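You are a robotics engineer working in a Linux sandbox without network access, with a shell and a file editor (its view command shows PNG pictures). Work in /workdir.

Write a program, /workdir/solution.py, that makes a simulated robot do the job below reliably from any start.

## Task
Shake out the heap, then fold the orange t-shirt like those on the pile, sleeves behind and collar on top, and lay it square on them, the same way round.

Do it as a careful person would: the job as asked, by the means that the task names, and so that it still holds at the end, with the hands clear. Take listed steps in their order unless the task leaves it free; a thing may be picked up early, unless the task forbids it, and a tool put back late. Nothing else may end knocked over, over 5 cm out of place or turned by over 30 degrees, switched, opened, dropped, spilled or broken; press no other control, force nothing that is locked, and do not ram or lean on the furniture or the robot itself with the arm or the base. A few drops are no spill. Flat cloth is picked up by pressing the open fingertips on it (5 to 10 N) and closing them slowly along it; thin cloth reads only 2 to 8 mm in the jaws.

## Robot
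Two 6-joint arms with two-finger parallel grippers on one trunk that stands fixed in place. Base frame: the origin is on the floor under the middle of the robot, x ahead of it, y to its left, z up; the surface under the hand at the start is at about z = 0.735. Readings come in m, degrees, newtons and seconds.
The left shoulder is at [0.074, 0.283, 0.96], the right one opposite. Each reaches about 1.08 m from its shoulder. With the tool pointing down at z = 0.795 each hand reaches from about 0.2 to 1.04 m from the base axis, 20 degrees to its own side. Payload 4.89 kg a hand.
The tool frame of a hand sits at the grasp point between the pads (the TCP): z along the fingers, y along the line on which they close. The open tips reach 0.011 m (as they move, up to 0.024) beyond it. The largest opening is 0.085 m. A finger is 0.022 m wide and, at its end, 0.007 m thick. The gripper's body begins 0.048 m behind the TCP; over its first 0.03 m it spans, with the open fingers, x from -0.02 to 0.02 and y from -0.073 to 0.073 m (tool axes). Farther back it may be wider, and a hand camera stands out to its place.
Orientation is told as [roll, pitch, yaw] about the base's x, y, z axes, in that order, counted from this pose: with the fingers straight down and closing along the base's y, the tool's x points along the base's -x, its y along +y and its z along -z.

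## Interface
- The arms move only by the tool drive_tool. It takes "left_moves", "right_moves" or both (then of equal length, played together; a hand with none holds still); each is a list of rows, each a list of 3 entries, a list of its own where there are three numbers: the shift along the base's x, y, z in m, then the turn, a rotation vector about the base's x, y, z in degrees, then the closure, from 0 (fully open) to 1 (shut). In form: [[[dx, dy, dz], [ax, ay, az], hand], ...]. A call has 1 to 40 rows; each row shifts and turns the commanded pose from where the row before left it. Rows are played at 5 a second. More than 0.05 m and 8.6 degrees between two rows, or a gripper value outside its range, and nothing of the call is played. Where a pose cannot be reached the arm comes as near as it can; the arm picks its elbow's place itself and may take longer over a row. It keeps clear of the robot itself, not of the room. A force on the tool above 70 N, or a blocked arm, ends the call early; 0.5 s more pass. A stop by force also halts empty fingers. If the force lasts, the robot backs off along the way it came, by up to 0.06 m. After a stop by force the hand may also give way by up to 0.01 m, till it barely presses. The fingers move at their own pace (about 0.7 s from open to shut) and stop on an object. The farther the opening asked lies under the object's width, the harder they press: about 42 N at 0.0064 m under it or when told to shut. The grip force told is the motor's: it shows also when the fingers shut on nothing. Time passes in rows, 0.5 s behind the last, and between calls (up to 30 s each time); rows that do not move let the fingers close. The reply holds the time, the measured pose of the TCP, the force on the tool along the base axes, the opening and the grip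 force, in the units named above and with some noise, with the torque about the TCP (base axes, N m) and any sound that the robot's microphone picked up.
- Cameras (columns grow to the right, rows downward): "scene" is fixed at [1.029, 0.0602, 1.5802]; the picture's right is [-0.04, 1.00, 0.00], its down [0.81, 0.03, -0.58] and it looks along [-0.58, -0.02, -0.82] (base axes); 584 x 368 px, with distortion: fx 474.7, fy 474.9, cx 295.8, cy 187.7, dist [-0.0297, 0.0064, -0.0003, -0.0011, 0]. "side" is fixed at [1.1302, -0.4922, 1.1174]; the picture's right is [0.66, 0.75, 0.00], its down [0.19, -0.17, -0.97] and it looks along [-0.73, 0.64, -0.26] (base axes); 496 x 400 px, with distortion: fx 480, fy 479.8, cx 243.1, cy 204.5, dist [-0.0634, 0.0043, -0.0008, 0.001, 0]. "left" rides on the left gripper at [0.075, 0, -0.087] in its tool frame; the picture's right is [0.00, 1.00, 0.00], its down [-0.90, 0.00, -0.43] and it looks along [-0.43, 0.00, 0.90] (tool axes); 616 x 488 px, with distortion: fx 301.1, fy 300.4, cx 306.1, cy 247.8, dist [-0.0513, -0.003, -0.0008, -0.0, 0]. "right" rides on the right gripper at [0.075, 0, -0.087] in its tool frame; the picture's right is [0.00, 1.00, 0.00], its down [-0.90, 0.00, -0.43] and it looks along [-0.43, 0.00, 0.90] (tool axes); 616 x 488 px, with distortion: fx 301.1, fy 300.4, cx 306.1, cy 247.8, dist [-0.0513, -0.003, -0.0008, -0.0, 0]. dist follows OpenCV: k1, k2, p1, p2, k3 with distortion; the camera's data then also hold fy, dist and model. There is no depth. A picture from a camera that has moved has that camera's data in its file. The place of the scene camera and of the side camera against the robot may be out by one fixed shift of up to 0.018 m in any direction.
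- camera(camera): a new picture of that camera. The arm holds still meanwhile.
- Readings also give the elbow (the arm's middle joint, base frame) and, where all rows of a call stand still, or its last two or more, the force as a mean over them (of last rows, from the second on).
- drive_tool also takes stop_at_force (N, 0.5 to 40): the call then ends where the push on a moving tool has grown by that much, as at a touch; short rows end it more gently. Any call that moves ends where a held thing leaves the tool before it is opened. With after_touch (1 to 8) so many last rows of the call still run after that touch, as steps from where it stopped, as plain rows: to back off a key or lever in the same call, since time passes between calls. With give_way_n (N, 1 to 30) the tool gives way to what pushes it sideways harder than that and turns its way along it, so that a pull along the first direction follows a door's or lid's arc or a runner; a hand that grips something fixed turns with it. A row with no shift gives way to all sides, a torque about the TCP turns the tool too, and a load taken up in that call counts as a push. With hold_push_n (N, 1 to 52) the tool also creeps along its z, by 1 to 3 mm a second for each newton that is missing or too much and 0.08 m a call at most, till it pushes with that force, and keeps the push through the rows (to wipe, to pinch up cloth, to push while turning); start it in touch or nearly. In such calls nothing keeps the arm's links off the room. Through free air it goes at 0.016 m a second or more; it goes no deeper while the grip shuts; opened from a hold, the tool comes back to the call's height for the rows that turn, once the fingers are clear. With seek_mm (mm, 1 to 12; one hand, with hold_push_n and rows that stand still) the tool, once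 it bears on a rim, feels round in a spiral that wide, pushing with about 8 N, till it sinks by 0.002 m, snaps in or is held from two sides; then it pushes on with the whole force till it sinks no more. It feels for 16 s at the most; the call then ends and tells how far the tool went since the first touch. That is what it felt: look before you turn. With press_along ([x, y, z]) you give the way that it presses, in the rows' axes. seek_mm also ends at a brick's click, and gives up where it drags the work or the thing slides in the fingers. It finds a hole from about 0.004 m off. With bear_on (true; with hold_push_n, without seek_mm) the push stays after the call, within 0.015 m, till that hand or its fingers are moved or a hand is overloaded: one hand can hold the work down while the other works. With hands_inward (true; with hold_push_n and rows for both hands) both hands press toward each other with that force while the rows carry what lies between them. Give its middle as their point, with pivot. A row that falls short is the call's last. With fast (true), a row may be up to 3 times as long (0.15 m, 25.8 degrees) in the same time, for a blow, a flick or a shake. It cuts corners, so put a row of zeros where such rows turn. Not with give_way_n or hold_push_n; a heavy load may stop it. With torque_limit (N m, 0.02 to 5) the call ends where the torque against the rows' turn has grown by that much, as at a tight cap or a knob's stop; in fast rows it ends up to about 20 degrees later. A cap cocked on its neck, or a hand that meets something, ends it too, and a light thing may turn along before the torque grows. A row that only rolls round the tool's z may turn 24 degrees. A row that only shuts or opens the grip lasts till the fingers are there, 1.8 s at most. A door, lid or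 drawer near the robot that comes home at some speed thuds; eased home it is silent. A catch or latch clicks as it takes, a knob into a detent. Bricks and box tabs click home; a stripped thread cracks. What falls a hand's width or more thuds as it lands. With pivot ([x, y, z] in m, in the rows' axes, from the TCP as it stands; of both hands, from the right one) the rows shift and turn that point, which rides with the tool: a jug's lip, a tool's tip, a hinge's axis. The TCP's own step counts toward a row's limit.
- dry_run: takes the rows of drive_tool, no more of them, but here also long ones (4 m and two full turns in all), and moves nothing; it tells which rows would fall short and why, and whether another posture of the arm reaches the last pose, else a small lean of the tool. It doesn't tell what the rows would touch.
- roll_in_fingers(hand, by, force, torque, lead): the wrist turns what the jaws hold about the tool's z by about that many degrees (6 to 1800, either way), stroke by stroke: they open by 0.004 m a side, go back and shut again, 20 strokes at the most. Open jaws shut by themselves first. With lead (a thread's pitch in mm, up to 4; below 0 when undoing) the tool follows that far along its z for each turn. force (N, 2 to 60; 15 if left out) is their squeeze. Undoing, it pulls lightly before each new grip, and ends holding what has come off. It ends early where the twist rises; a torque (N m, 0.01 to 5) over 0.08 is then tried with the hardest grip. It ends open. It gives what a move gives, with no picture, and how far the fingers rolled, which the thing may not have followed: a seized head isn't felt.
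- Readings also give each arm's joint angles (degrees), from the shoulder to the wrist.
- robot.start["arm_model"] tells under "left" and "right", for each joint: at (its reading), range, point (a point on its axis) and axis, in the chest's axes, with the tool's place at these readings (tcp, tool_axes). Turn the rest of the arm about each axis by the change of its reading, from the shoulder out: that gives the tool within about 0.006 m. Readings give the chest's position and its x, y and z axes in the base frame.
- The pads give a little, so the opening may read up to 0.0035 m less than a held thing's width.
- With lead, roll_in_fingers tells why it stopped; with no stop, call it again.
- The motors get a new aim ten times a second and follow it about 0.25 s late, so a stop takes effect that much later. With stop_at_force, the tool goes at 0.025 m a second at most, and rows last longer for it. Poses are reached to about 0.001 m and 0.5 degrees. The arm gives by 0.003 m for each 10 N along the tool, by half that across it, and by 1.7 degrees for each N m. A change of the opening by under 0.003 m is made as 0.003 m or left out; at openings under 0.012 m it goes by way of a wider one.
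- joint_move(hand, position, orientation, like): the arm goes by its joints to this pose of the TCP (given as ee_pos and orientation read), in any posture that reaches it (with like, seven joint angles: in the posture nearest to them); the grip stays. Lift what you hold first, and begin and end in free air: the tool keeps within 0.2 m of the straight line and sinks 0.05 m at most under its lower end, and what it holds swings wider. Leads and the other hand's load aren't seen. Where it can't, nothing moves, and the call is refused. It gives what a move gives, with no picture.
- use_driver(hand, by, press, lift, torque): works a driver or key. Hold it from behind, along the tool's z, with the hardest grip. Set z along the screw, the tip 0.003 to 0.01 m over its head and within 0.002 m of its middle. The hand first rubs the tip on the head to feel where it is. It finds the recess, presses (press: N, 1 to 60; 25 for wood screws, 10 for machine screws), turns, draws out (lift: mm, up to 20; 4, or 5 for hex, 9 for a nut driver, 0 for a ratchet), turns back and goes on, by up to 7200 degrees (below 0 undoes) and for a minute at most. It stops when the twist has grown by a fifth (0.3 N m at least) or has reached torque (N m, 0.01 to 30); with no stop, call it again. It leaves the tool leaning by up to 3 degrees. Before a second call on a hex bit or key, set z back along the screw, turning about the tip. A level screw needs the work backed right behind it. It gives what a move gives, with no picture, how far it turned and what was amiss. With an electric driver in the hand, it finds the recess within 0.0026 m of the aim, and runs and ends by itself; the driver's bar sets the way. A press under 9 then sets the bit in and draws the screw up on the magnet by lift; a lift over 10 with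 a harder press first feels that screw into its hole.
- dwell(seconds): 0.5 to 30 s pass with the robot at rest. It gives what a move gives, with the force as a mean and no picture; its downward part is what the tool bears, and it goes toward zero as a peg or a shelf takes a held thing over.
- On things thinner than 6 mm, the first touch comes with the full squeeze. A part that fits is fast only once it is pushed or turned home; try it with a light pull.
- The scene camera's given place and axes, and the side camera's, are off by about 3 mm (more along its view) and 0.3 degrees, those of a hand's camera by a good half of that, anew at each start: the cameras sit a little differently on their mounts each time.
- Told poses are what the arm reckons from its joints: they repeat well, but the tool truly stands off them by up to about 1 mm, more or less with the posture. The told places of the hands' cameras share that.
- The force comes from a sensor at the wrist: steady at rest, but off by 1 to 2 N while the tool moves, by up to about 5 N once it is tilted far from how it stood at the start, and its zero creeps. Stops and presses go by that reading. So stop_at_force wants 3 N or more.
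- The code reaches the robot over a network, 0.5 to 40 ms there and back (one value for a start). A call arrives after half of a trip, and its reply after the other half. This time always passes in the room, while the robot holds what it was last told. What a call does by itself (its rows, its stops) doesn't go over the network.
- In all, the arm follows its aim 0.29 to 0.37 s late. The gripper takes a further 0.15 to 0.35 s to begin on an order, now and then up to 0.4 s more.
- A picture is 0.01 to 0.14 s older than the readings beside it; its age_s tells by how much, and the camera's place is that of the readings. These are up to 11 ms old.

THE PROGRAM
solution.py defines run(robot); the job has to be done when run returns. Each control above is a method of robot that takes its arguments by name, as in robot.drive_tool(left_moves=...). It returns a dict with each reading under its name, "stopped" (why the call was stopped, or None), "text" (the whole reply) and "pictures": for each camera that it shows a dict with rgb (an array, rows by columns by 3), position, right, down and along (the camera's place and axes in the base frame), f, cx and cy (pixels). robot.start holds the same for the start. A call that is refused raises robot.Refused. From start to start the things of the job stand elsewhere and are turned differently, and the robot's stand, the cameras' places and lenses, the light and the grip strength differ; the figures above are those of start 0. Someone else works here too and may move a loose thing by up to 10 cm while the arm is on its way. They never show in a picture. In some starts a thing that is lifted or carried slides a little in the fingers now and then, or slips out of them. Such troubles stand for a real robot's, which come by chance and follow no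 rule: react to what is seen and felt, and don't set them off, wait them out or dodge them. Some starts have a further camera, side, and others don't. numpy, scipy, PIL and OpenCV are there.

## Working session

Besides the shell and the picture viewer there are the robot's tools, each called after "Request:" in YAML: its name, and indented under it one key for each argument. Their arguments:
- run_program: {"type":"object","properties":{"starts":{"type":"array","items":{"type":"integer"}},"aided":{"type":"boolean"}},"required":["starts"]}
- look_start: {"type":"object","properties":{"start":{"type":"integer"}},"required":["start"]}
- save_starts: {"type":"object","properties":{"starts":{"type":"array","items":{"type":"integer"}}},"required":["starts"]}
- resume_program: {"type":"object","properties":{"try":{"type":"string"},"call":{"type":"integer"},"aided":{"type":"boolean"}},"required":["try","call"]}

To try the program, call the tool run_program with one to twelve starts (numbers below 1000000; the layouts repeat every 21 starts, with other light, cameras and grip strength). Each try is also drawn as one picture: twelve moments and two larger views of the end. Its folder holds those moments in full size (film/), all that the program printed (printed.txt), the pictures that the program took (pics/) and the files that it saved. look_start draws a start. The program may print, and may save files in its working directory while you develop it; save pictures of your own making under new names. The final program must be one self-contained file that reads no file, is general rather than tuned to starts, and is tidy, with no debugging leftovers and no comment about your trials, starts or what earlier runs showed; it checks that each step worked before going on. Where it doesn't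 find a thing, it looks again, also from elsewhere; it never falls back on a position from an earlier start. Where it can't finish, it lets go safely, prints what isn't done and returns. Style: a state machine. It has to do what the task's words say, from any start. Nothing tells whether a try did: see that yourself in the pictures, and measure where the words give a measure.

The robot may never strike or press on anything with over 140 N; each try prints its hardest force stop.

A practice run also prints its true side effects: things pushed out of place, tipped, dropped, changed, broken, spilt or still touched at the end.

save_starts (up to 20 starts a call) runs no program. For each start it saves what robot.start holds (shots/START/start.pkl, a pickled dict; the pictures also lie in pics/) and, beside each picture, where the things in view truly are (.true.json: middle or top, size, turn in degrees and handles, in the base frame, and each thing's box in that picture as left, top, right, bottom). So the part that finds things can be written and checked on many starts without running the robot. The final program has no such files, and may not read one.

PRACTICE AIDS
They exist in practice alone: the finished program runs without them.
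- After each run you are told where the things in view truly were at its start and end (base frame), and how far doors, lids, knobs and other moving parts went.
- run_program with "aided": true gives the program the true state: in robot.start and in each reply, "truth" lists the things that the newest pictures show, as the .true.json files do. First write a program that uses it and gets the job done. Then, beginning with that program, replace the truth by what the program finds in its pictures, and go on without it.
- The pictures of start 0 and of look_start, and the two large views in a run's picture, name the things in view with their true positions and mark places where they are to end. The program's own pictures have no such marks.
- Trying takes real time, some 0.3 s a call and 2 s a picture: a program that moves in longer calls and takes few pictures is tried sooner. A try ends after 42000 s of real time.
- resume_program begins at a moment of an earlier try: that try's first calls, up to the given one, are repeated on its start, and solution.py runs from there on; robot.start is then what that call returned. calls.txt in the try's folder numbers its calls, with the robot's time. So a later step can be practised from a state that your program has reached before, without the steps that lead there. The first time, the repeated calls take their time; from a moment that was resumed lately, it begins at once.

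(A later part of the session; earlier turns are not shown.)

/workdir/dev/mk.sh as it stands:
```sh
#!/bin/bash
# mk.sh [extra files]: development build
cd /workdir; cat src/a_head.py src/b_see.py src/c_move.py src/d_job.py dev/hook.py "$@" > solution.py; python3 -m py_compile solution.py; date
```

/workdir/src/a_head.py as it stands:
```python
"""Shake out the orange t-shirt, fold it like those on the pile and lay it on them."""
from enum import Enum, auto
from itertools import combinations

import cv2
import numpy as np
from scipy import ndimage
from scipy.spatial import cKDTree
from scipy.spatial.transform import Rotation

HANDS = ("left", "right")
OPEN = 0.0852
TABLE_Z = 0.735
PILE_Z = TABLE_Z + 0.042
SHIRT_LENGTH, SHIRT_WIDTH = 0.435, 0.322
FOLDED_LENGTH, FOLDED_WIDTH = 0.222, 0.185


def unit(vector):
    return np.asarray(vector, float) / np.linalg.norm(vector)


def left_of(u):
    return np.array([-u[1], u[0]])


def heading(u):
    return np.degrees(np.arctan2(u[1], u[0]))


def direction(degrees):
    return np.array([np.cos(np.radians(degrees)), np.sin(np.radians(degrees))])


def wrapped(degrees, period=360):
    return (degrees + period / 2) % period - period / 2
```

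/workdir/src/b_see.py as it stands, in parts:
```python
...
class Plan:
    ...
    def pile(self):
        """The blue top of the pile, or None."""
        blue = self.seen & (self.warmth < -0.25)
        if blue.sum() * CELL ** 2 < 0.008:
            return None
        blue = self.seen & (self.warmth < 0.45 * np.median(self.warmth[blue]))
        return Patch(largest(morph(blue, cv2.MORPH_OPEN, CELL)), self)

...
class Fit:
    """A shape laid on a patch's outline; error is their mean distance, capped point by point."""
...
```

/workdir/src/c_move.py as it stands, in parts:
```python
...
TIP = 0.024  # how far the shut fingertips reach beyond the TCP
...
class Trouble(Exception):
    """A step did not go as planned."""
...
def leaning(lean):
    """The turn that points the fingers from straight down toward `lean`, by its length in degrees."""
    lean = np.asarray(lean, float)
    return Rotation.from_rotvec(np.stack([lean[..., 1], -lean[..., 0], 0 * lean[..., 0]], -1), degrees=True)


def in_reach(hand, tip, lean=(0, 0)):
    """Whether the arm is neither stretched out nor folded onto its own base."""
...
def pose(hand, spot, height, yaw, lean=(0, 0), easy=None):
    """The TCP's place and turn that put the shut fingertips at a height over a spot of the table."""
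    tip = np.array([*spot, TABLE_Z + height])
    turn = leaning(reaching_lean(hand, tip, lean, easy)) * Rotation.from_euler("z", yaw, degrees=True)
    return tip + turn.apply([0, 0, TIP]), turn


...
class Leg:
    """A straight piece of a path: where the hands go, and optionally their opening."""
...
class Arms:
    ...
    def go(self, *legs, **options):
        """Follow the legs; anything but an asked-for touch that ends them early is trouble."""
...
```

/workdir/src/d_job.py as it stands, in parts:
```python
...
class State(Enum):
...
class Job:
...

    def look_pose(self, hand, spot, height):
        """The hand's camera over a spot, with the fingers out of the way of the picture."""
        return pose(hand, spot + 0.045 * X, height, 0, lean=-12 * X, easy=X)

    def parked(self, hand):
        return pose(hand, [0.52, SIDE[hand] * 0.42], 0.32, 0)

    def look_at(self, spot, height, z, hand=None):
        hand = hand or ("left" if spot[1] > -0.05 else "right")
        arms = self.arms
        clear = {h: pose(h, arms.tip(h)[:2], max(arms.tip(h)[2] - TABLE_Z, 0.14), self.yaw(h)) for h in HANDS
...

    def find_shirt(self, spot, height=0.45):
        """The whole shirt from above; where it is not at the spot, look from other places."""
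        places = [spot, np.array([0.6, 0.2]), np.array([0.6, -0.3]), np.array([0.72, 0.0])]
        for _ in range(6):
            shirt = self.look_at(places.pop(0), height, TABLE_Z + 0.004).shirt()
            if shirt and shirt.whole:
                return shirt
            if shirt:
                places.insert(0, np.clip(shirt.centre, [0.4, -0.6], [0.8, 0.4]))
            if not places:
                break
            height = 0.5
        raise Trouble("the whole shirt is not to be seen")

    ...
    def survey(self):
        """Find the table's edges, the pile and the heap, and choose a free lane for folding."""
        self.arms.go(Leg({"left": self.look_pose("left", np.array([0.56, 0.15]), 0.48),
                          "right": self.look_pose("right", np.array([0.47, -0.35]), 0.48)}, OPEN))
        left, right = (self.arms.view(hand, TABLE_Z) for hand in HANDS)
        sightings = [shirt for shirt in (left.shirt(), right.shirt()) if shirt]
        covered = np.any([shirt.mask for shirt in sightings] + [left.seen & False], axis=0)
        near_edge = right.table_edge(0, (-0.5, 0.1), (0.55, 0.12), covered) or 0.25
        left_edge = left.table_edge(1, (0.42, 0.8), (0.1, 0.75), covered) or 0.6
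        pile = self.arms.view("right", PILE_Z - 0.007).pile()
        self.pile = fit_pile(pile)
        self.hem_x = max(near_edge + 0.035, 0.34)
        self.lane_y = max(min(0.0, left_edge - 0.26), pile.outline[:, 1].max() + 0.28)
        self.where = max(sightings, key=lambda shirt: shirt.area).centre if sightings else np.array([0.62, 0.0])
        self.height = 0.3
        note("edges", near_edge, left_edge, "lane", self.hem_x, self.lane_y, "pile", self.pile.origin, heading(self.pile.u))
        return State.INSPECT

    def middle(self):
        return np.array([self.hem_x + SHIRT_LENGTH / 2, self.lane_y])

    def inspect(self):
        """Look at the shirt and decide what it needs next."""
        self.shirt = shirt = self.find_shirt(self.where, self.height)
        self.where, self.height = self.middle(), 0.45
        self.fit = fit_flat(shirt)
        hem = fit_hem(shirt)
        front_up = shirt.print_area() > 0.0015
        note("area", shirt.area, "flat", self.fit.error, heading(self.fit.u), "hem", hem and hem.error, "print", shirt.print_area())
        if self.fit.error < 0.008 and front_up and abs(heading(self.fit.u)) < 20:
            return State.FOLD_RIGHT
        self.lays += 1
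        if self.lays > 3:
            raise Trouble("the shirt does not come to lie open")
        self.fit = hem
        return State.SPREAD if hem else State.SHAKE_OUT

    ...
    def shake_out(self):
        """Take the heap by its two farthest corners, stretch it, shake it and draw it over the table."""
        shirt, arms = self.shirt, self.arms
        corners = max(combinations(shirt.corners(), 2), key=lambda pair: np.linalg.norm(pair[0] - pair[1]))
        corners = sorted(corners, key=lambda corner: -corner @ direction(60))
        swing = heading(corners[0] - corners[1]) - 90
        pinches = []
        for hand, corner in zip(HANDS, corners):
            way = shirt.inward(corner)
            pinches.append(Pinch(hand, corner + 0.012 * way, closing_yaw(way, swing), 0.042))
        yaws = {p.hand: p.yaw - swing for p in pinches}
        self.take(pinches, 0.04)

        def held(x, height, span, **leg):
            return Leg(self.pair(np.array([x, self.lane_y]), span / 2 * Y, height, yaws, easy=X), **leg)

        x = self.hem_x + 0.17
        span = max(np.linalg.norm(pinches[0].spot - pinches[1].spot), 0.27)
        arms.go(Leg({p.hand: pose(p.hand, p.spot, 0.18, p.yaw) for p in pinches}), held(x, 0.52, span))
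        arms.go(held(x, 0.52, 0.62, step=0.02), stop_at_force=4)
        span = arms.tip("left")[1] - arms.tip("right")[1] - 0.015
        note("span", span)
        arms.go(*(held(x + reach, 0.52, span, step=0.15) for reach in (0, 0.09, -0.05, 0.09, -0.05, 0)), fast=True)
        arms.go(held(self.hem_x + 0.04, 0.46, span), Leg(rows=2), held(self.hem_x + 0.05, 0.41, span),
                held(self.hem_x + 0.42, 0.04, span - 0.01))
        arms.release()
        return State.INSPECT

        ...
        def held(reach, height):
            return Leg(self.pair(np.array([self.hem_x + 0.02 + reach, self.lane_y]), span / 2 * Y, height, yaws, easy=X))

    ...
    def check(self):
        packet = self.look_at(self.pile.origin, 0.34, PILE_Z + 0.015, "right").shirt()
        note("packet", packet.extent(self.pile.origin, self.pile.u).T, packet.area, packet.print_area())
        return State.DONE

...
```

```bash
cd /workdir; cat runs/010_start6/log.txt; ls runs/010_start6/pics; cat dev/t6.py dev/t8.py dev/geo.py dev/mont.py dev/crop.py dev/ov.py dev/last.sh
```

```text
SURVEY
 #1 t=1.8 r2 l[0.61  0.15  1.238][ 0 12  0] Fz0.5 o85.3 g0 r[ 0.52  -0.35   1.238][ 0 12  0] Fz-0.4 o85.3 g0 
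   truth {'top_z': 0.846, 'own_corners': [[0.523, 0.11, 0.736], [0.524, 0.037, 0.736], [0.417, -0.008, 0.736], [0.602, 0.078, 0.736]], 'lies_open': 0.21, 'neck': [0.489, -0.05, 0.74]}
   truth {'top_z': 0.846, 'own_corners': [[0.523, 0.11, 0.736], [0.524, 0.037, 0.736], [0.417, -0.008, 0.736], [0.602, 0.078, 0.736]], 'lies_open': 0.21, 'neck': [0.489, -0.05, 0.74]}
   truth {'top_z': 0.846, 'own_corners': [[0.523, 0.11, 0.736], [0.524, 0.037, 0.736], [0.417, -0.008, 0.736], [0.602, 0.078, 0.736]], 'lies_open': 0.21, 'neck': [0.489, -0.05, 0.74]}
edges 0.188 0.478 lane 0.34 0.043 pile [ 0.372 -0.346] 16.933
INSPECT
 #6 t=4.0 r2 l[0.568 0.044 1.059][ 0 12  0] Fz1.0 o85.3 g0 r[ 0.519 -0.42   1.079][0 0 0] Fz0.3 o85.3 g0 
   truth {'top_z': 0.846, 'own_corners': [[0.523, 0.11, 0.736], [0.524, 0.037, 0.736], [0.417, -0.008, 0.736], [0.602, 0.078, 0.736]], 'lies_open': 0.21, 'neck': [0.489, -0.05, 0.74]}
area 0.0296 flat 0.0178 -54.5914 hem None print 0.0001
SHAKE_OUT
 #8 t=7.8 r5 l[0.616 0.086 0.827][  0   0 -66] Fz0.1 o41.6 g0 r[ 0.408 -0.011  0.827][  0   0 -94] Fz0.6 o42.4 g0 
   truth {'top_z': 0.846, 'own_corners': [[0.523, 0.11, 0.736], [0.524, 0.037, 0.736], [0.417, -0.008, 0.736], [0.602, 0.078, 0.736]], 'lies_open': 0.21, 'neck': [0.489, -0.05, 0.74]}
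   truth {'top_z': 0.846, 'own_corners': [[0.523, 0.11, 0.736], [0.524, 0.037, 0.736], [0.417, -0.008, 0.736], [0.602, 0.078, 0.736]], 'lies_open': 0.21, 'neck': [0.489, -0.05, 0.74]}
 #11 t=9.2 r10 l[0.616 0.085 0.761][  0   0 -66] Fz10.2 o42.1 g2 r[ 0.408 -0.01   0.76 ][  0   0 -94] Fz6.6 o42.4 g1 
 #12 t=10.2 r12 l[0.616 0.085 0.762][  0   0 -66] Fz8.3 o42.1 g1 r[ 0.408 -0.01   0.76 ][  0   0 -94] Fz7.0 o42.9 g1 
 #13 t=12.5 r37 l[0.616 0.085 0.763][  0   0 -66] Fz7.5 o1.9 g43 r[ 0.41  -0.01   0.762][  0   0 -94] Fz7.9 o2.4 g42 
 #14 t=15.6 r40 l[0.51  0.178 1.278][0 0 0] Fz-0.4 o1.9 g42 r[ 0.508 -0.092  1.278][  0   0 -28] Fz0.0 o2.4 g43 
 #17 t=21.5 r62 l[0.51  0.296 1.278][0 0 0] Fz-0.4 o1.9 g43 r[ 0.508 -0.209  1.279][  0   0 -28] Fz0.3 o2.4 g42 stopped in row 7 (right hand): the force on the tool changed by as much as was asked; the commanded pose now lies on the row's line, as far along as the tool got stopped in row 7 (right hand): the force on the tool changed by as much as was asked; the commanded pose now lies on the row's line, as far along as the tool got
span 0.4894
 #20 t=23.6 r21 l[0.51  0.288 1.279][0 0 0] Fz-0.4 o1.9 g43 r[ 0.511 -0.202  1.278][  0   0 -28] Fz-0.4 o2.4 g42 
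 #23 t=28.0 r53 l[0.759 0.282 0.8  ][0 0 0] Fz-0.3 o1.9 g43 r[ 0.76  -0.197  0.799][  0   0 -28] Fz0.6 o2.4 g43 
 #26 t=30.0 r17 l[0.76  0.282 0.84 ][0 0 0] Fz-0.1 o24.0 g0 r[ 0.76  -0.197  0.839][  0   0 -28] Fz0.0 o23.5 g0 
INSPECT
 #28 t=33.0 r4 l[0.607 0.043 1.21 ][ 0 12  0] Fz0.4 o85.3 g0 r[ 0.519 -0.42   1.079][0 0 0] Fz0.4 o85.3 g0 
   truth {'top_z': 0.764, 'own_corners': [[0.497, 0.184, 0.737], [0.513, -0.13, 0.747], [0.761, -0.195, 0.736], [0.776, 0.265, 0.737]], 'lies_open': 0.71, 'neck': [0.707, 0.044, 0.737]}
 #31 t=34.5 r2 l[0.692 0.036 1.26 ][-2 -6  0] Fz-0.8 o85.3 g0 r[ 0.52  -0.42   1.079][-1  0  0] Fz0.2 o85.3 g0 
   truth {'top_z': 0.764, 'own_corners': [[0.497, 0.184, 0.737], [0.513, -0.13, 0.747], [0.761, -0.195, 0.736], [0.776, 0.265, 0.737]], 'lies_open': 0.71, 'neck': [0.707, 0.044, 0.737]}
 #34 t=35.6 r1 l[0.706 0.034 1.26 ][-2 -8  0] Fz-0.2 o85.3 g0 r[ 0.52  -0.42   1.079][-1  0  0] Fz0.2 o85.3 g0 
   truth {'top_z': 0.764, 'own_corners': [[0.497, 0.184, 0.737], [0.513, -0.13, 0.747], [0.761, -0.195, 0.736], [0.776, 0.265, 0.737]], 'lies_open': 0.71, 'neck': [0.707, 0.044, 0.737]}
 #37 t=36.8 r2 l[0.719 0.033 1.26 ][  0 -12   0] Fz-0.9 o85.3 g0 r[ 0.52  -0.42   1.079][-1  0  0] Fz0.2 o85.3 g0 
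   truth {'top_z': 0.764, 'own_corners': [[0.497, 0.184, 0.737], [0.513, -0.13, 0.747], [0.761, -0.195, 0.736], [0.776, 0.265, 0.737]], 'lies_open': 0.71, 'neck': [0.707, 0.044, 0.737]}
 #40 t=37.9 r1 l[0.743 0.035 1.26 ][ -2 -14   0] Fz-0.6 o85.3 g0 r[ 0.52  -0.42   1.079][-1  0  0] Fz0.2 o85.3 g0 
   truth {'top_z': 0.764, 'own_corners': [[0.497, 0.184, 0.737], [0.513, -0.13, 0.747], [0.761, -0.195, 0.736], [0.776, 0.265, 0.737]], 'lies_open': 0.71, 'neck': [0.707, 0.044, 0.737]}
 #43 t=39.0 r1 l[0.763 0.035 1.259][  0 -18   0] Fz-1.5 o85.3 g0 r[ 0.52  -0.42   1.079][-1  0  0] Fz0.3 o85.3 g0 
   truth {'top_z': 0.764, 'own_corners': [[0.497, 0.184, 0.737], [0.513, -0.13, 0.747], [0.761, -0.195, 0.736], [0.776, 0.265, 0.737]], 'lies_open': 0.71, 'neck': [0.707, 0.044, 0.737]}
000_left.json
000_left.png
000_right.json
000_right.png
000_scene.json
000_scene.png
000_side.json
000_side.png
002_left.json
002_left.png
003_right.json
003_right.png
004_right.json
004_right.png
007_left.json
007_left.png
010_left.json
010_left.png
011_right.json
011_right.png
017_side.json
017_side.png
018_scene.json
018_scene.png
021_side.json
021_side.png
022_scene.json
022_scene.png
024_side.json
024_side.png
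025_scene.json
025_scene.png
027_side.json
027_side.png
028_scene.json
028_scene.png
032_left.json
032_left.png
036_left.json
036_left.png
039_left.json
039_left.png
042_left.json
042_left.png
045_left.json
045_left.png
049_left.json
049_left.png
050_side.json
050_side.png
051_scene.json
051_scene.png
import sys,glob,time; sys.path.insert(0,'dev')
from geo import loadpic
exec(open('src/a_head.py').read()+open('src/b_see.py').read())
def show(plan,pts=(),patch=None,c=None,R=0.2,S=300,lines=()):
    im=plan.rgb.copy(); im[~plan.seen]*=0.5; im=im.astype(np.uint8)
    c=patch.centre if c is None else c
    k=S/(2*R); M=np.array([[CELL*k,0,(ORIGIN[1]-c[1]+R)*k],[0,CELL*k,(ORIGIN[0]-c[0]+R)*k]])
    im=cv2.warpAffine(im,M,(S,S),flags=cv2.INTER_CUBIC); px=lambda p:(int(round((p[1]-c[1]+R)*k)),int(round((p[0]-c[0]+R)*k)))
    if patch is not None:
        for p in patch.outline[::2]: cv2.circle(im,px(p),0,(0,255,0),-1)
    for l in lines: cv2.polylines(im,[np.array([px(p) for p in l])],True,(255,255,0),1)
    for p,col in pts: cv2.circle(im,px(p),2,col,-1)
    return im
def sheet(ims,n):
    while len(ims)%n: ims.append(ims[0]*0)
    cv2.imwrite('dev/o.png',np.vstack([np.hstack(ims[i:i+n]) for i in range(0,len(ims),n)])[:,:,::-1])
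if __name__=='__main__':
  ims=[]
  for s in range(21,31):
    fs=sorted(glob.glob(f'runs/009_start{s}/pics/*.png')); t=time.time()
    L=Plan(loadpic(fs[-4]),TABLE_Z); R=Plan(loadpic(fs[-3]),TABLE_Z)
    print(s,R.edge(0,(-0.5,-0.05),(0.55,0.12)),L.edge(0,(-0.2,0.15),(0.55,0.12)),L.edge(1,(0.42,0.8),(0.1,0.75)),[None if p is None else (p.centre.round(3),round(p.area,4),p.whole) for p in (L.shirt(),R.shirt())])
    pl=Plan(loadpic(fs[-1])); p=pl.shirt()
    tr=[l for l in open(f'runs/009_start{s}/printed.txt') if l.startswith('cam')][-1]; tr=eval(tr[tr.index('{'):])
    a=np.array(tr['own_corners'][2][:2]); b=np.array(tr['own_corners'][3][:2]); u=unit(b-a); v=left_of(u)
    ims.append(show(pl,[(q,(0,255,255)) for q in p.corners()]+[(a,(255,0,0)),(b,(255,0,0)),(a-0.01*u-0.012*v,(0,0,255)),(b+0.014*u,(0,0,255))],p,R=0.17,S=340))
  print(time.time()-t)
  sheet(ims,5)
exec(open('dev/t6.py').read().split("if __name__")[0])
def line(f): return f.origin+f.shape[:,:2]@np.vstack([f.u,f.v])
for s in range(21,31):
    fs=sorted(glob.glob(f'runs/009_start{s}/pics/*.png'))
    tr=eval([l for l in open(f'runs/009_start{s}/printed.txt') if l.startswith('[(')][0]); b=[t for t in tr if 'blue' in t[0]][0]
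    t=time.time(); p=Plan(loadpic(fs[-3]),0.77).pile(); f=fit_pile(p); g=Fit(p,PILE,f.origin,-f.u)
    L=Plan(loadpic(fs[-4]),TABLE_Z); R=Plan(loadpic(fs[-3]),TABLE_Z); cov=L.shirt().mask|R.shirt().mask
    print(s,(f.origin-b[1][:2]).round(3),round(heading(f.u)-b[2]-90,1),round(f.error,4),round(g.error,4),R.table_edge(0,(-0.5,0.1),(0.55,0.12),cov),L.table_edge(1,(0.42,0.8),(0.1,0.75),cov),round(time.time()-t,2))
ims=[]
for fn in sorted(glob.glob('runs/00[3-8]*/pics/*left.png')):
    if '000_' in fn: continue
    pl=Plan(loadpic(fn),0.739); p=pl.shirt()
    if p is None: print(fn,None); continue
    f=fit_flat(p); h=fit_hem(p)
    print(fn,p.whole,round(p.area,4),round(f.error,4),h and round(h.error,4),round(p.print_area(),4))
    pts=[(f.near(0,0),(255,0,0))]+([(h.near(-SHIRT_LENGTH,k*SHIRT_WIDTH/2),(0,0,255)) for k in (1,-1)] if h else [])
    ims.append(show(pl,pts,p,R=0.3,S=360,lines=[line(f)]))
sheet(ims,5)
import numpy as np, cv2, json, pickle
def loadpic(path):
    d=json.load(open(path.replace('.png','.json')))
    d={k:(np.array(v) if isinstance(v,list) else v) for k,v in d.items()}
    d['rgb']=cv2.imread(path)[:,:,::-1].copy()
    return d
def project(p,P):
    P=np.asarray(P,float); d=P-p['position']
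    z=d@p['along']; z=np.where(z>1e-3,z,np.nan)
    x=d@p['right']/z; y=d@p['down']/z
    k1,k2,p1,p2,k3=p['dist']; r2=x*x+y*y
    s=1+k1*r2+k2*r2*r2+k3*r2**3
    u=x*s+2*p1*x*y+p2*(r2+2*x*x); v=y*s+p1*(r2+2*y*y)+2*p2*x*y
    u=np.where(r2<2.5,u,np.nan)
    return np.stack([u*p['f']+p['cx'],v*p['fy']+p['cy']],-1)
def ortho(p,z=0.735,x0=0.1,x1=1.3,y0=-1.0,y1=0.7,res=0.002):
    xs=np.arange(x0,x1,res); ys=np.arange(y0,y1,res)
    X,Y=np.meshgrid(xs,ys,indexing='ij')
    uv=np.nan_to_num(project(p,np.stack([X,Y,np.full_like(X,z)],-1)),nan=-1e4).astype(np.float32)
    return cv2.remap(p['rgb'],uv[...,0],uv[...,1],cv2.INTER_CUBIC)
import sys, cv2, numpy as np, os
# usage: mont.py out cols width files...
out=sys.argv[1]; cols=int(sys.argv[2]); w=int(sys.argv[3]); fs=sys.argv[4:]
ims=[]
for f in fs:
    im=cv2.imread(f); h=int(im.shape[0]*w/im.shape[1]); im=cv2.resize(im,(w,h),interpolation=cv2.INTER_AREA if w<im.shape[1] else cv2.INTER_CUBIC)
    p=f.split('/'); lab=(p[1][:14]+' ' if len(p)>2 else '')+p[-1][:-4]
    cv2.putText(im,lab,(4,14),0,0.45,(0,255,0),1); ims.append(im)
H=max(i.shape[0] for i in ims)
ims=[np.vstack([i,np.zeros((H-i.shape[0],w,3),np.uint8)]) for i in ims]
while len(ims)%cols: ims.append(np.zeros_like(ims[0]))
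cv2.imwrite(out,np.vstack([np.hstack(ims[i:i+cols]) for i in range(0,len(ims),cols)]))
import sys, cv2, numpy as np
# crop.py cols size file:x,y,w ...
cols=int(sys.argv[1]); S=int(sys.argv[2]); ims=[]
for a in sys.argv[3:]:
    f,b=a.split(':'); x,y,w=map(int,b.split(','))
    im=cv2.copyMakeBorder(cv2.imread(f),300,300,300,300,0)[y-w//2+300:y+w//2+300,x-w//2+300:x+w//2+300]
    ims.append(cv2.resize(im,(S,S),interpolation=cv2.INTER_CUBIC))
while len(ims)%cols: ims.append(ims[0]*0)
cv2.imwrite('dev/o.png',np.vstack([np.hstack(ims[i:i+cols]) for i in range(0,len(ims),cols)]))
import sys; sys.path.insert(0,'dev')
from geo import *
# ov.py res x0 x1 y0 y1 z files...
r,x0,x1,y0,y1,z=map(float,sys.argv[1:7]); ims=[]
for f in sys.argv[7:]:
    im=ortho(loadpic(f),z,x0,x1,y0,y1,r).copy()
    for x in np.arange(np.ceil(x0*20)/20,x1,0.05):
        for y in np.arange(np.ceil(y0*20)/20,y1,0.05):
            cv2.circle(im,(int((y-y0)/r),int((x-x0)/r)),1,(0,255,255),-1)
        cv2.putText(im,'%.2f'%x,(0,int((x-x0)/r)+4),0,0.35,(0,255,0),1)
    for y in np.arange(np.ceil(y0*10)/10,y1,0.1): cv2.putText(im,'%.1f'%y,(int((y-y0)/r)-10,10),0,0.35,(0,255,0),1)
    ims.append(im)
c=max(1,1800//ims[0].shape[1])
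c=min(c,len(ims))
while len(ims)%c: ims.append(ims[0]*0)
cv2.imwrite('dev/o.png',np.vstack([np.hstack(ims[i:i+c]) for i in range(0,len(ims),c)])[:,:,::-1])
#!/bin/bash
# last.sh n cols width
cd /workdir; date; R=runs/$(ls runs | tail -1); echo $R; cut -c1-${W:-260} $R/printed.txt | grep -v ^cam; python3 dev/mont.py dev/o.png ${2:-3} ${3:-560} $(ls $R/pics/*.png | tail -${1:-9})
```

View /workdir/runs/010_start6/film.png

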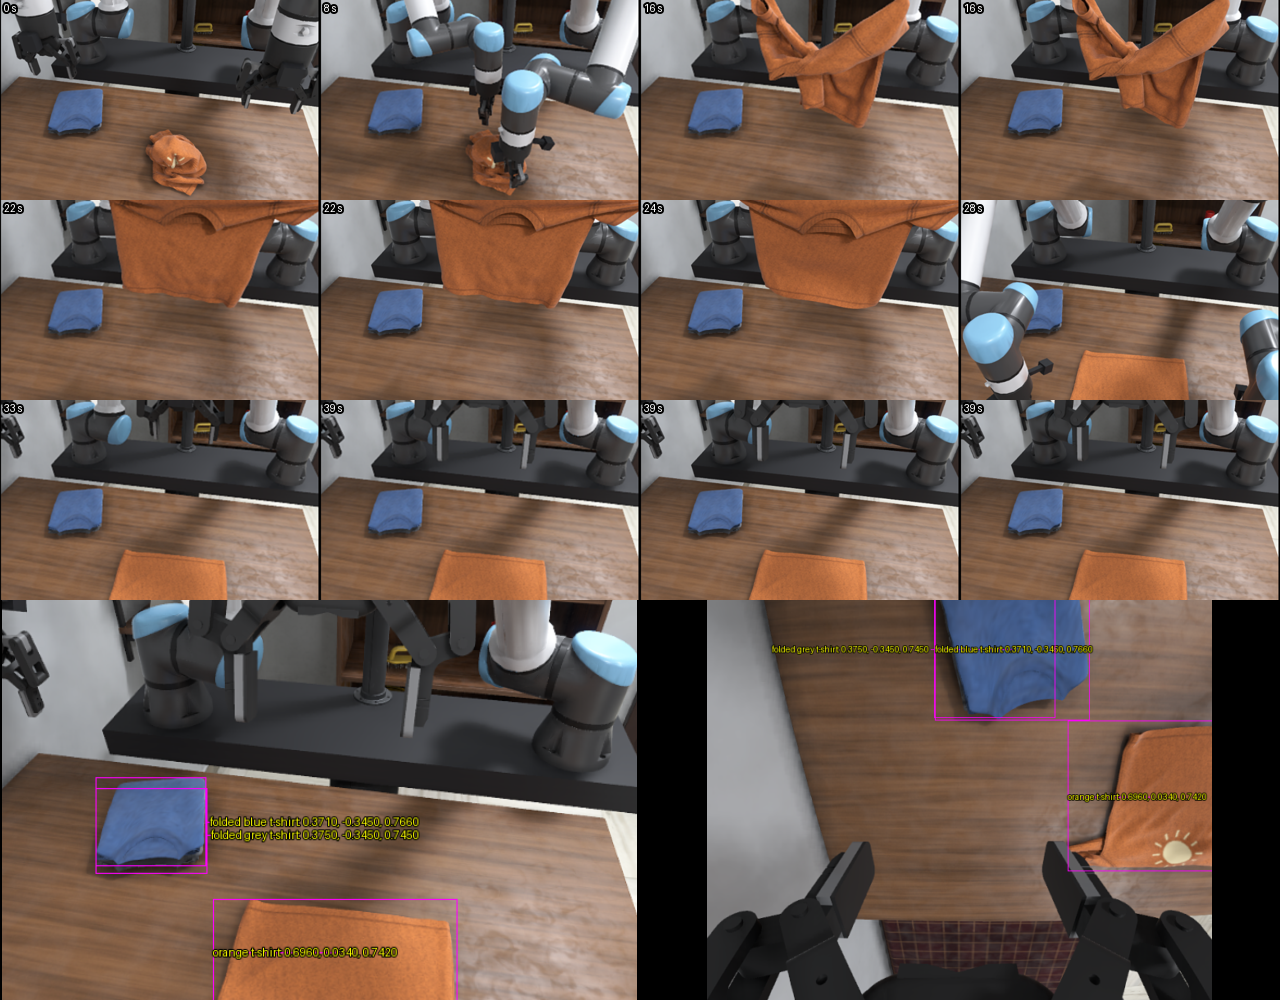

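```bash
cd /workdir; for s in 6 0 5; do ls runs/010_start$s/pics/*left.png | sed -n '5p;6p'; done; python3 dev/mont.py dev/o.png 3 600 $(for s in 6 0 5; do ls runs/010_start$s/pics/*left.png | sed -n '5p'; done) $(for s in 6 0 5; do ls runs/010_start$s/pics/*left.png | sed -n '7p'; done)
```

```text
runs/010_start6/pics/032_left.png
runs/010_start6/pics/036_left.png
runs/010_start0/pics/035_left.png
runs/010_start0/pics/038_left.png
runs/010_start5/pics/034_left.png
runs/010_start5/pics/037_left.png
```

View /workdir/dev/o.png

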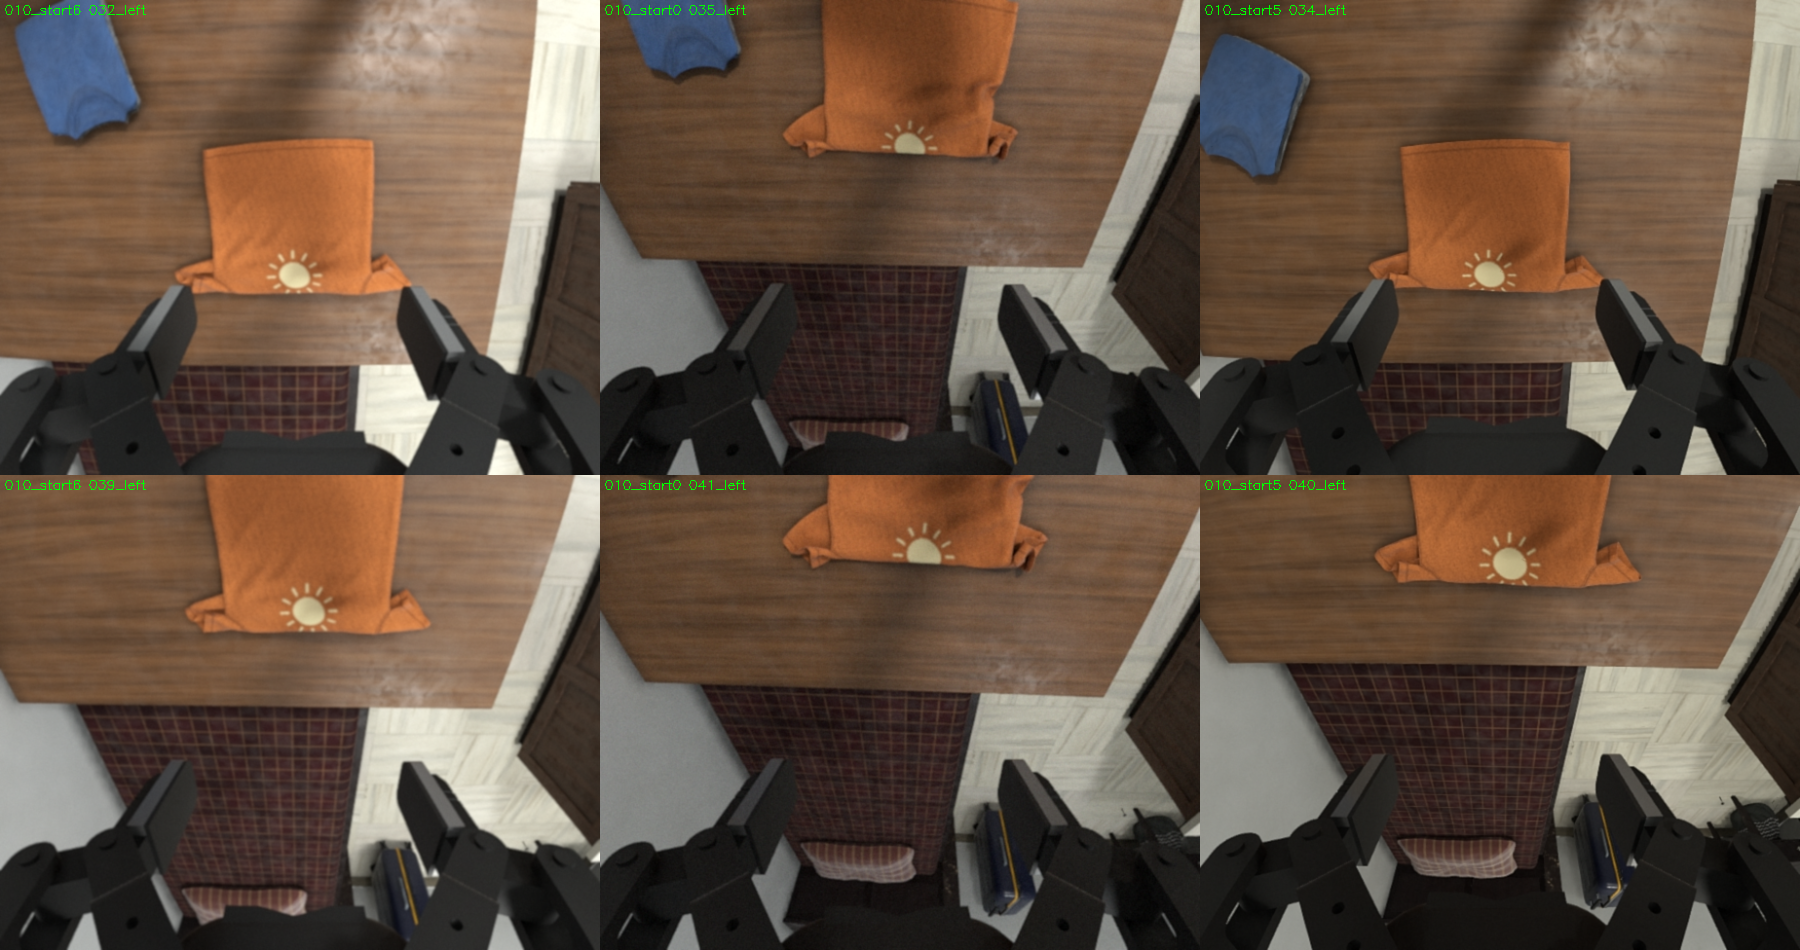

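```bash
cd /workdir; python3 - <<'E'
p='src/d_job.py'; s=open(p).read()
old=s[s.index("    def look_pose("):s.index("    def parked(")]
new='''    def look_pose(self, hand, spot, height):
        """A pose that puts a spot in the middle of the part of the picture that the fingers leave free."""
        for lean in sorted(range(-39, 46, 3), key=lambda lean: abs(lean + 12)):
            ahead = height * np.mean(np.tan(np.radians([lean - 14, lean + 32])))
            tip = np.array([*(spot - ahead * X), TABLE_Z + height]) - leaning(lean * X).apply(CAMERA)
            if in_reach(hand, tip, lean * X):
                return pose(hand, tip[:2], tip[2] - TABLE_Z, 0, lean * X)
        raise Trouble(f"the {hand} camera cannot be brought over {np.round(spot, 2)}")

'''
s=s.replace(old,new)
s=s.replace("def find_shirt(self, spot, height=0.45):","def find_shirt(self, spot, height=0.6):")
s=s.replace("            height = 0.5\n","            height = 0.64\n")
s=s.replace("np.array([0.56, 0.15]), 0.48)","np.array([0.53, 0.15]), 0.6)").replace("np.array([0.47, -0.35]), 0.48)","np.array([0.44, -0.35]), 0.6)")
s=s.replace("self.height = 0.3\n","self.height = 0.42\n").replace("self.middle(), 0.45","self.middle(), 0.6")
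s=s.replace("self.pile.origin, 0.34, PILE_Z","self.pile.origin, 0.45, PILE_Z")
s=s.replace("""        arms.go(held(self.hem_x + 0.04, 0.46, span), Leg(rows=2), held(self.hem_x + 0.05, 0.41, span),
                held(self.hem_x + 0.42, 0.04, span - 0.01))""","""        x = max(self.hem_x, 0.38)
        arms.go(held(x, 0.44, span), Leg(rows=2), held(x, 0.38, span), held(x + 0.33, 0.04, span - 0.01))
        self.where = np.array([x + 0.22, self.lane_y])""")
open(p,'w').write(s)
p='src/c_move.py'; s=open(p).read()
s=s.replace("LEANS = ","CAMERA = np.array([-0.075, 0, 0.087 + TIP])  # from the fingertips, with the fingers pointing down\nLEANS = ",1)
open(p,'w').write(s)
E
cat > dev/s1.py <<'E'
def setup(job):
    job.first=State.INSPECT; job.hem_x=0.34; job.lane_y=0.043; job.where=np.array([0.63,0.04]); job.height=0.6
    job.pile=Fit.__new__(Fit); job.pile.origin=np.array([0.372,-0.346]); job.pile.u=direction(16.9); job.pile.v=left_of(job.pile.u)
    job.lays=1
E
dev/mk.sh dev/s1.py; sed -n 20,34p runs/010_start6/calls.txt | cut -c1-150
```

```text
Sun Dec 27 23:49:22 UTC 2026
20 23.6 s drive_tool
21 23.6 s camera
22 23.6 s camera
23 28.0 s drive_tool
24 28.0 s camera
25 28.1 s camera
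26 30.0 s drive_tool
27 30.0 s dry_run
28 33.0 s drive_tool
29 33.0 s camera
30 33.2 s dry_run
31 34.5 s drive_tool
32 34.5 s camera
33 34.7 s dry_run
34 35.6 s drive_tool
```

Request:
resume_program:
  try: "010_start6"
  call: 26
  aided: true

```text
start 6: the program ran to its end; ended at 122 s after 55 calls; force stops 0; side effects: child tee is still touched; picture: runs/011_start6/film.png
truly, at the start (base frame, m): orange t-shirt middle [0.52, 0.031, 0.767], its own corners (two of the hem, then the upper outer ends) [[0.523, 0.11, 0.736], [0.524, 0.037, 0.736], [0.417, -0.008, 0.736], [0.602, 0.078, 0.736]], the middle of its top edge [0.489, -0.05, 0.74], 21% lying open; folded blue t-shirt middle [0.371, -0.345, 0.766], turned -74.0 degrees; folded grey t-shirt middle [0.375, -0.345, 0.745], turned -75.0 degrees
truly, at the end (base frame, m): orange t-shirt middle [0.407, -0.328, 0.809], its own corners (two of the hem, then the upper outer ends) [[0.451, -0.263, 0.781], [0.489, -0.357, 0.782], [0.429, -0.317, 0.782], [0.436, -0.307, 0.782]], the middle of its top edge [0.481, -0.308, 0.739], 22% lying open; folded blue t-shirt middle [0.371, -0.345, 0.766], turned -74.0 degrees; folded grey t-shirt middle [0.375, -0.345, 0.745], turned -75.0 degrees
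STACK: a move ended early (out of reach)
```

```bash
cd /workdir; cut -c1-330 runs/011_start6/log.txt; ls runs/011_start6/pics/*.png | xargs -n1 basename | tr '\n' ' '
```

```text
INSPECT
 #2 t=34.1 r5 l[0.626 0.04  1.244][0 3 0] Fz-0.2 o85.3 g0 r[ 0.521 -0.42   1.08 ][0 0 0] Fz0.1 o85.3 g0 
   truth {'top_z': 0.764, 'own_corners': [[0.497, 0.184, 0.737], [0.513, -0.13, 0.747], [0.761, -0.195, 0.736], [0.776, 0.265, 0.737]], 'lies_open': 0.71, 'neck': [0.707, 0.044, 0.737]}
area 0.1033 flat 0.0168 1.1356 hem 0.0019 print 0.0001
SPREAD
 #4 t=38.7 r5 l[0.503 0.178 0.829][  0   0 -87] Fz0.2 o30.5 g0 r[ 0.519 -0.128  0.83 ][  0   0 -42] Fz0.6 o30.5 g0 
   truth {'top_z': 0.764, 'own_corners': [[0.497, 0.184, 0.737], [0.513, -0.13, 0.747], [0.761, -0.195, 0.736], [0.776, 0.265, 0.737]], 'lies_open': 0.71, 'neck': [0.707, 0.044, 0.737]}
   truth {'top_z': 0.764, 'own_corners': [[0.497, 0.184, 0.737], [0.513, -0.13, 0.747], [0.761, -0.195, 0.736], [0.776, 0.265, 0.737]], 'lies_open': 0.71, 'neck': [0.707, 0.044, 0.737]}
 #7 t=40.1 r7 l[0.503 0.178 0.76 ][  0   0 -87] Fz5.5 o30.5 g1 r[ 0.519 -0.128  0.761][  0   0 -42] Fz2.5 o30.5 g0 
 #8 t=41.1 r11 l[0.503 0.178 0.76 ][  0   0 -87] Fz5.8 o30.5 g0 r[ 0.519 -0.128  0.761][  0   0 -42] Fz4.8 o30.5 g0 
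 #9 t=43.2 r26 l[0.503 0.177 0.761][  0   0 -87] Fz5.2 o1.9 g43 r[ 0.519 -0.128  0.761][  0   0 -42] Fz5.5 o1.9 g44 
 #10 t=47.1 r39 l[0.815 0.196 1.228][ 10  -2 -90] Fz-1.0 o1.9 g43 r[ 0.814 -0.109  1.228][ 11 -11 -46] Fz0.5 o1.9 g43 
 #12 t=51.1 r45 l[0.36  0.196 0.779][  0   0 -90] Fz0.1 o1.9 g43 r[ 0.361 -0.109  0.78 ][  0   0 -45] Fz0.0 o1.9 g42 
 #14 t=53.5 r17 l[0.36  0.195 0.819][  0   0 -90] Fz0.0 o40.0 g0 r[ 0.361 -0.108  0.82 ][  0   0 -45] Fz-0.1 o40.0 g0 
INSPECT
 #16 t=56.9 r6 l[0.619 0.043 1.238][0 9 0] Fz0.0 o85.3 g0 r[ 0.52 -0.42  1.08][0 0 0] Fz0.1 o85.3 g0 
   truth {'top_z': 0.767, 'own_corners': [[0.348, 0.202, 0.741], [0.349, -0.11, 0.744], [0.641, -0.149, 0.736], [0.645, 0.201, 0.736]], 'lies_open': 0.92, 'neck': [0.767, 0.044, 0.737]}
area 0.1381 flat 0.0059 0.0517 hem 0.0012 print 0.0031
FOLD_RIGHT
option ('right', 35)
 #19 t=60.5 r4 l[ 0.356 -0.041  0.829][0 0 0] Fz0.3 o35.1 g0 r[ 0.746 -0.04   0.831][0 0 0] Fz0.0 o35.1 g0 
   truth {'top_z': 0.767, 'own_corners': [[0.348, 0.202, 0.741], [0.349, -0.11, 0.744], [0.641, -0.149, 0.736], [0.645, 0.201, 0.736]], 'lies_open': 0.92, 'neck': [0.767, 0.044, 0.737]}
   truth {'top_z': 0.767, 'own_corners': [[0.348, 0.202, 0.741], [0.349, -0.11, 0.744], [0.641, -0.149, 0.736], [0.645, 0.201, 0.736]], 'lies_open': 0.92, 'neck': [0.767, 0.044, 0.737]}
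 #22 t=62.9 r18 l[ 0.357 -0.041  0.76 ][0 0 0] Fz5.6 o35.6 g0 r[ 0.745 -0.04   0.76 ][0 0 0] Fz2.4 o35.1 g0 
 #23 t=63.8 r11 l[ 0.357 -0.041  0.76 ][0 0 0] Fz5.6 o35.6 g0 r[ 0.745 -0.04   0.76 ][0 0 0] Fz4.2 o35.1 g0 
 #24 t=70.2 r108 l[ 0.357 -0.042  0.762][0 0 0] Fz5.4 o3.2 g20 r[ 0.745 -0.04   0.761][0 0 0] Fz4.9 o3.2 g43 
 #25 t=74.5 r60 l[ 0.356 -0.09   0.769][35  0  0] Fz0.4 o2.7 g18 r[ 0.745 -0.089  0.772][35  0  0] Fz1.4 o3.2 g43 
 #27 t=76.5 r20 l[ 0.357 -0.11   0.81 ][35  0  0] Fz0.2 o24.0 g0 r[ 0.745 -0.109  0.812][35  0  0] Fz1.1 o24.0 g0 
 #29 t=80.4 r6 l[0.622 0.041 1.238][0 9 0] Fz-0.2 o85.3 g0 r[ 0.52  -0.42   1.081][0 0 0] Fz-0.1 o85.3 g0 
   truth {'top_z': 0.763, 'own_corners': [[0.341, 0.155, 0.744], [0.344, -0.017, 0.737], [0.677, 0.054, 0.736], [0.642, 0.194, 0.736]], 'lies_open': 0.71, 'neck': [0.761, 0.002, 0.737]}
fit 0.0035 [0.774 0.002] 0.6193 extent [[-0.44  -0.001]
 [-0.093  0.214]]
FOLD_LEFT
option ('left', 35)
 #32 t=84.2 r4 l[0.738 0.097 0.829][0 0 1] Fz0.1 o34.3 g0 r[0.352 0.087 0.83 ][0 0 0] Fz0.5 o34.8 g0 
   truth {'top_z': 0.763, 'own_corners': [[0.341, 0.155, 0.744], [0.344, -0.017, 0.737], [0.677, 0.054, 0.736], [0.642, 0.194, 0.736]], 'lies_open': 0.71, 'neck': [0.761, 0.002, 0.737]}
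   truth {'top_z': 0.763, 'own_corners': [[0.341, 0.155, 0.744], [0.344, -0.017, 0.737], [0.677, 0.054, 0.736], [0.642, 0.194, 0.736]], 'lies_open': 0.71, 'neck': [0.761, 0.002, 0.737]}
 #35 t=85.7 r8 l[0.738 0.097 0.76 ][0 0 1] Fz4.4 o34.8 g0 r[0.352 0.087 0.761][0 0 0] Fz2.1 o34.8 g0 
 #36 t=86.6 r12 l[0.738 0.097 0.76 ][0 0 1] Fz4.7 o34.8 g0 r[0.352 0.087 0.761][0 0 0] Fz4.8 o34.8 g0 
 #37 t=92.9 r97 l[0.738 0.097 0.761][0 0 0] Fz4.8 o4.1 g5 r[0.353 0.087 0.762][0 0 0] Fz6.1 o5.9 g6 
 #38 t=96.2 r54 l[0.737 0.119 0.772][-35   0   0] Fz-1.5 o4.1 g4 r[0.352 0.108 0.771][-35   0   0] Fz0.2 o3.5 g43 
 #40 t=98.2 r26 l[0.736 0.139 0.811][-35   0   0] Fz-1.6 o24.0 g0 r[0.351 0.128 0.81 ][-35   0   0] Fz0.0 o24.3 g0 
 #42 t=102.8 r7 l[0.586 0.    1.241][0 6 0] Fz-0.1 o85.3 g0 r[ 0.519 -0.42   1.08 ][0 0 0] Fz0.5 o85.3 g0 
   truth {'top_z': 0.763, 'own_corners': [[0.34, 0.052, 0.737], [0.344, -0.013, 0.736], [0.67, 0.056, 0.736], [0.679, 0.053, 0.75]], 'lies_open': 0.53, 'neck': [0.764, 0.021, 0.737]}
fit 0.0023 [0.774 0.02 ] 0.8056 extent [[-0.439  0.003]
 [-0.093  0.097]]
STACK
 #44 t=106.3 r6 l[0.545 0.088 0.83 ][  0   0 -90] Fz0.3 o39.7 g0 r[ 0.545 -0.058  0.83 ][ 0  0 91] Fz0.4 o40.0 g0 
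   truth {'top_z': 0.763, 'own_corners': [[0.34, 0.052, 0.737], [0.344, -0.013, 0.736], [0.67, 0.056, 0.736], [0.679, 0.053, 0.75]], 'lies_open': 0.53, 'neck': [0.764, 0.021, 0.737]}
   truth {'top_z': 0.763, 'own_corners': [[0.34, 0.052, 0.737], [0.344, -0.013, 0.736], [0.67, 0.056, 0.736], [0.679, 0.053, 0.75]], 'lies_open': 0.53, 'neck': [0.764, 0.021, 0.737]}
 #47 t=107.7 r13 l[0.545 0.088 0.762][  0   0 -90] Fz6.1 o39.7 g0 r[ 0.546 -0.058  0.761][ 0  0 91] Fz4.8 o40.0 g0 
 #48 t=114.2 r159 l[0.545 0.088 0.763][  0   0 -89] Fz5.1 o4.3 g42 r[ 0.546 -0.058  0.764][ 0  0 91] Fz5.6 o6.5 g20 
 #49 t=118.5 r78 l[ 0.471 -0.239  1.041][  0   0 -74] Fz-0.8 o4.3 g43 r[ 0.512 -0.38   1.042][  0   0 107] Fz-0.1 o5.9 g19 
   truth {'top_z': 1.035, 'own_corners': [[0.461, -0.265, 0.824], [0.501, -0.355, 0.823], [0.465, -0.31, 0.856], [0.474, -0.3, 0.86]], 'lies_open': 0.1, 'neck': [0.512, -0.296, 0.812]}
   truth {'top_z': 1.035, 'own_corners': [[0.459, -0.266, 0.824], [0.499, -0.356, 0.823], [0.463, -0.311, 0.856], [0.473, -0.3, 0.86]], 'lies_open': 0.11, 'neck': [0.511, -0.296, 0.812]}
 #53 t=121.4 r49 l[ 0.334 -0.281  0.895][ 19   0 -73] Fz-1.1 o4.1 g43 r[ 0.361 -0.428  0.879][-10  -7 108] Fz1.2 o5.9 g18  left hand out of reach, approached as far as the arm can: row 10 (row 10: the arm would meet the other arm; short by 0.026 m and 3.0 degrees)
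035_left.png 037_left.png 038_right.png 045_scene.png 047_scene.png 052_left.png 055_right.png 056_left.png 063_scene.png 068_left.png 071_left.png 072_right.png 079_scene.png 084_left.png 086_left.png 087_right.png 092_scene.png 093_left.png 094_right.png 096_scene.png 097_scene.png 
```

View /workdir/runs/011_start6/film.png

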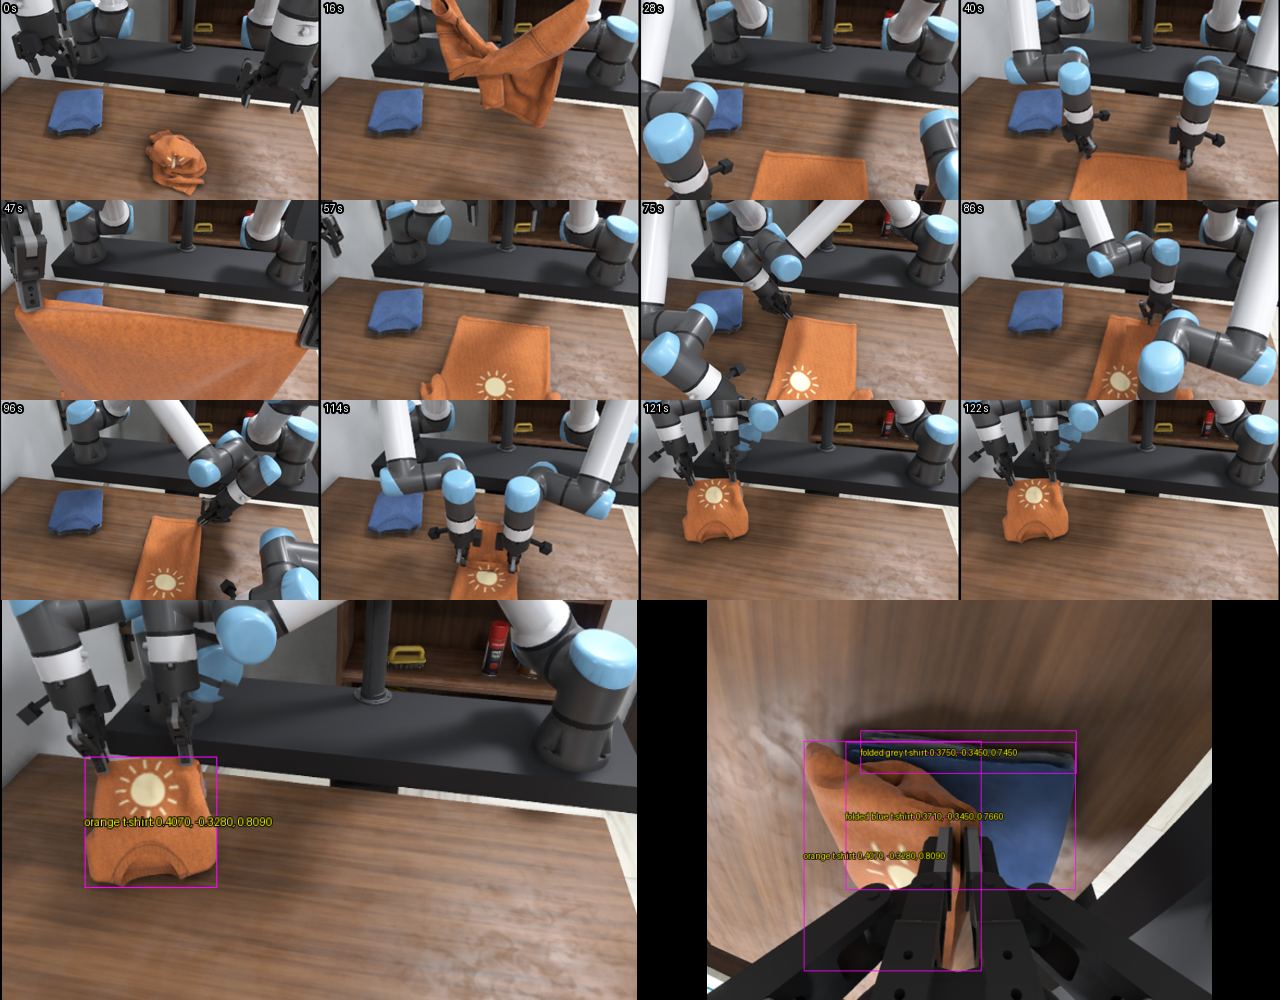

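```bash
cd /workdir; R=runs/011_start6/pics; python3 dev/ov.py 0.001 0.3 0.85 -0.24 0.33 0.739 $R/052_left.png $R/068_left.png $R/084_left.png; cp dev/o.png dev/o1.png; python3 dev/mont.py dev/o2.png 3 600 $R/092_scene.png $R/093_left.png $R/094_right.png $R/097_scene.png $R/037_left.png $R/038_right.png
```

```text
(no output)
```

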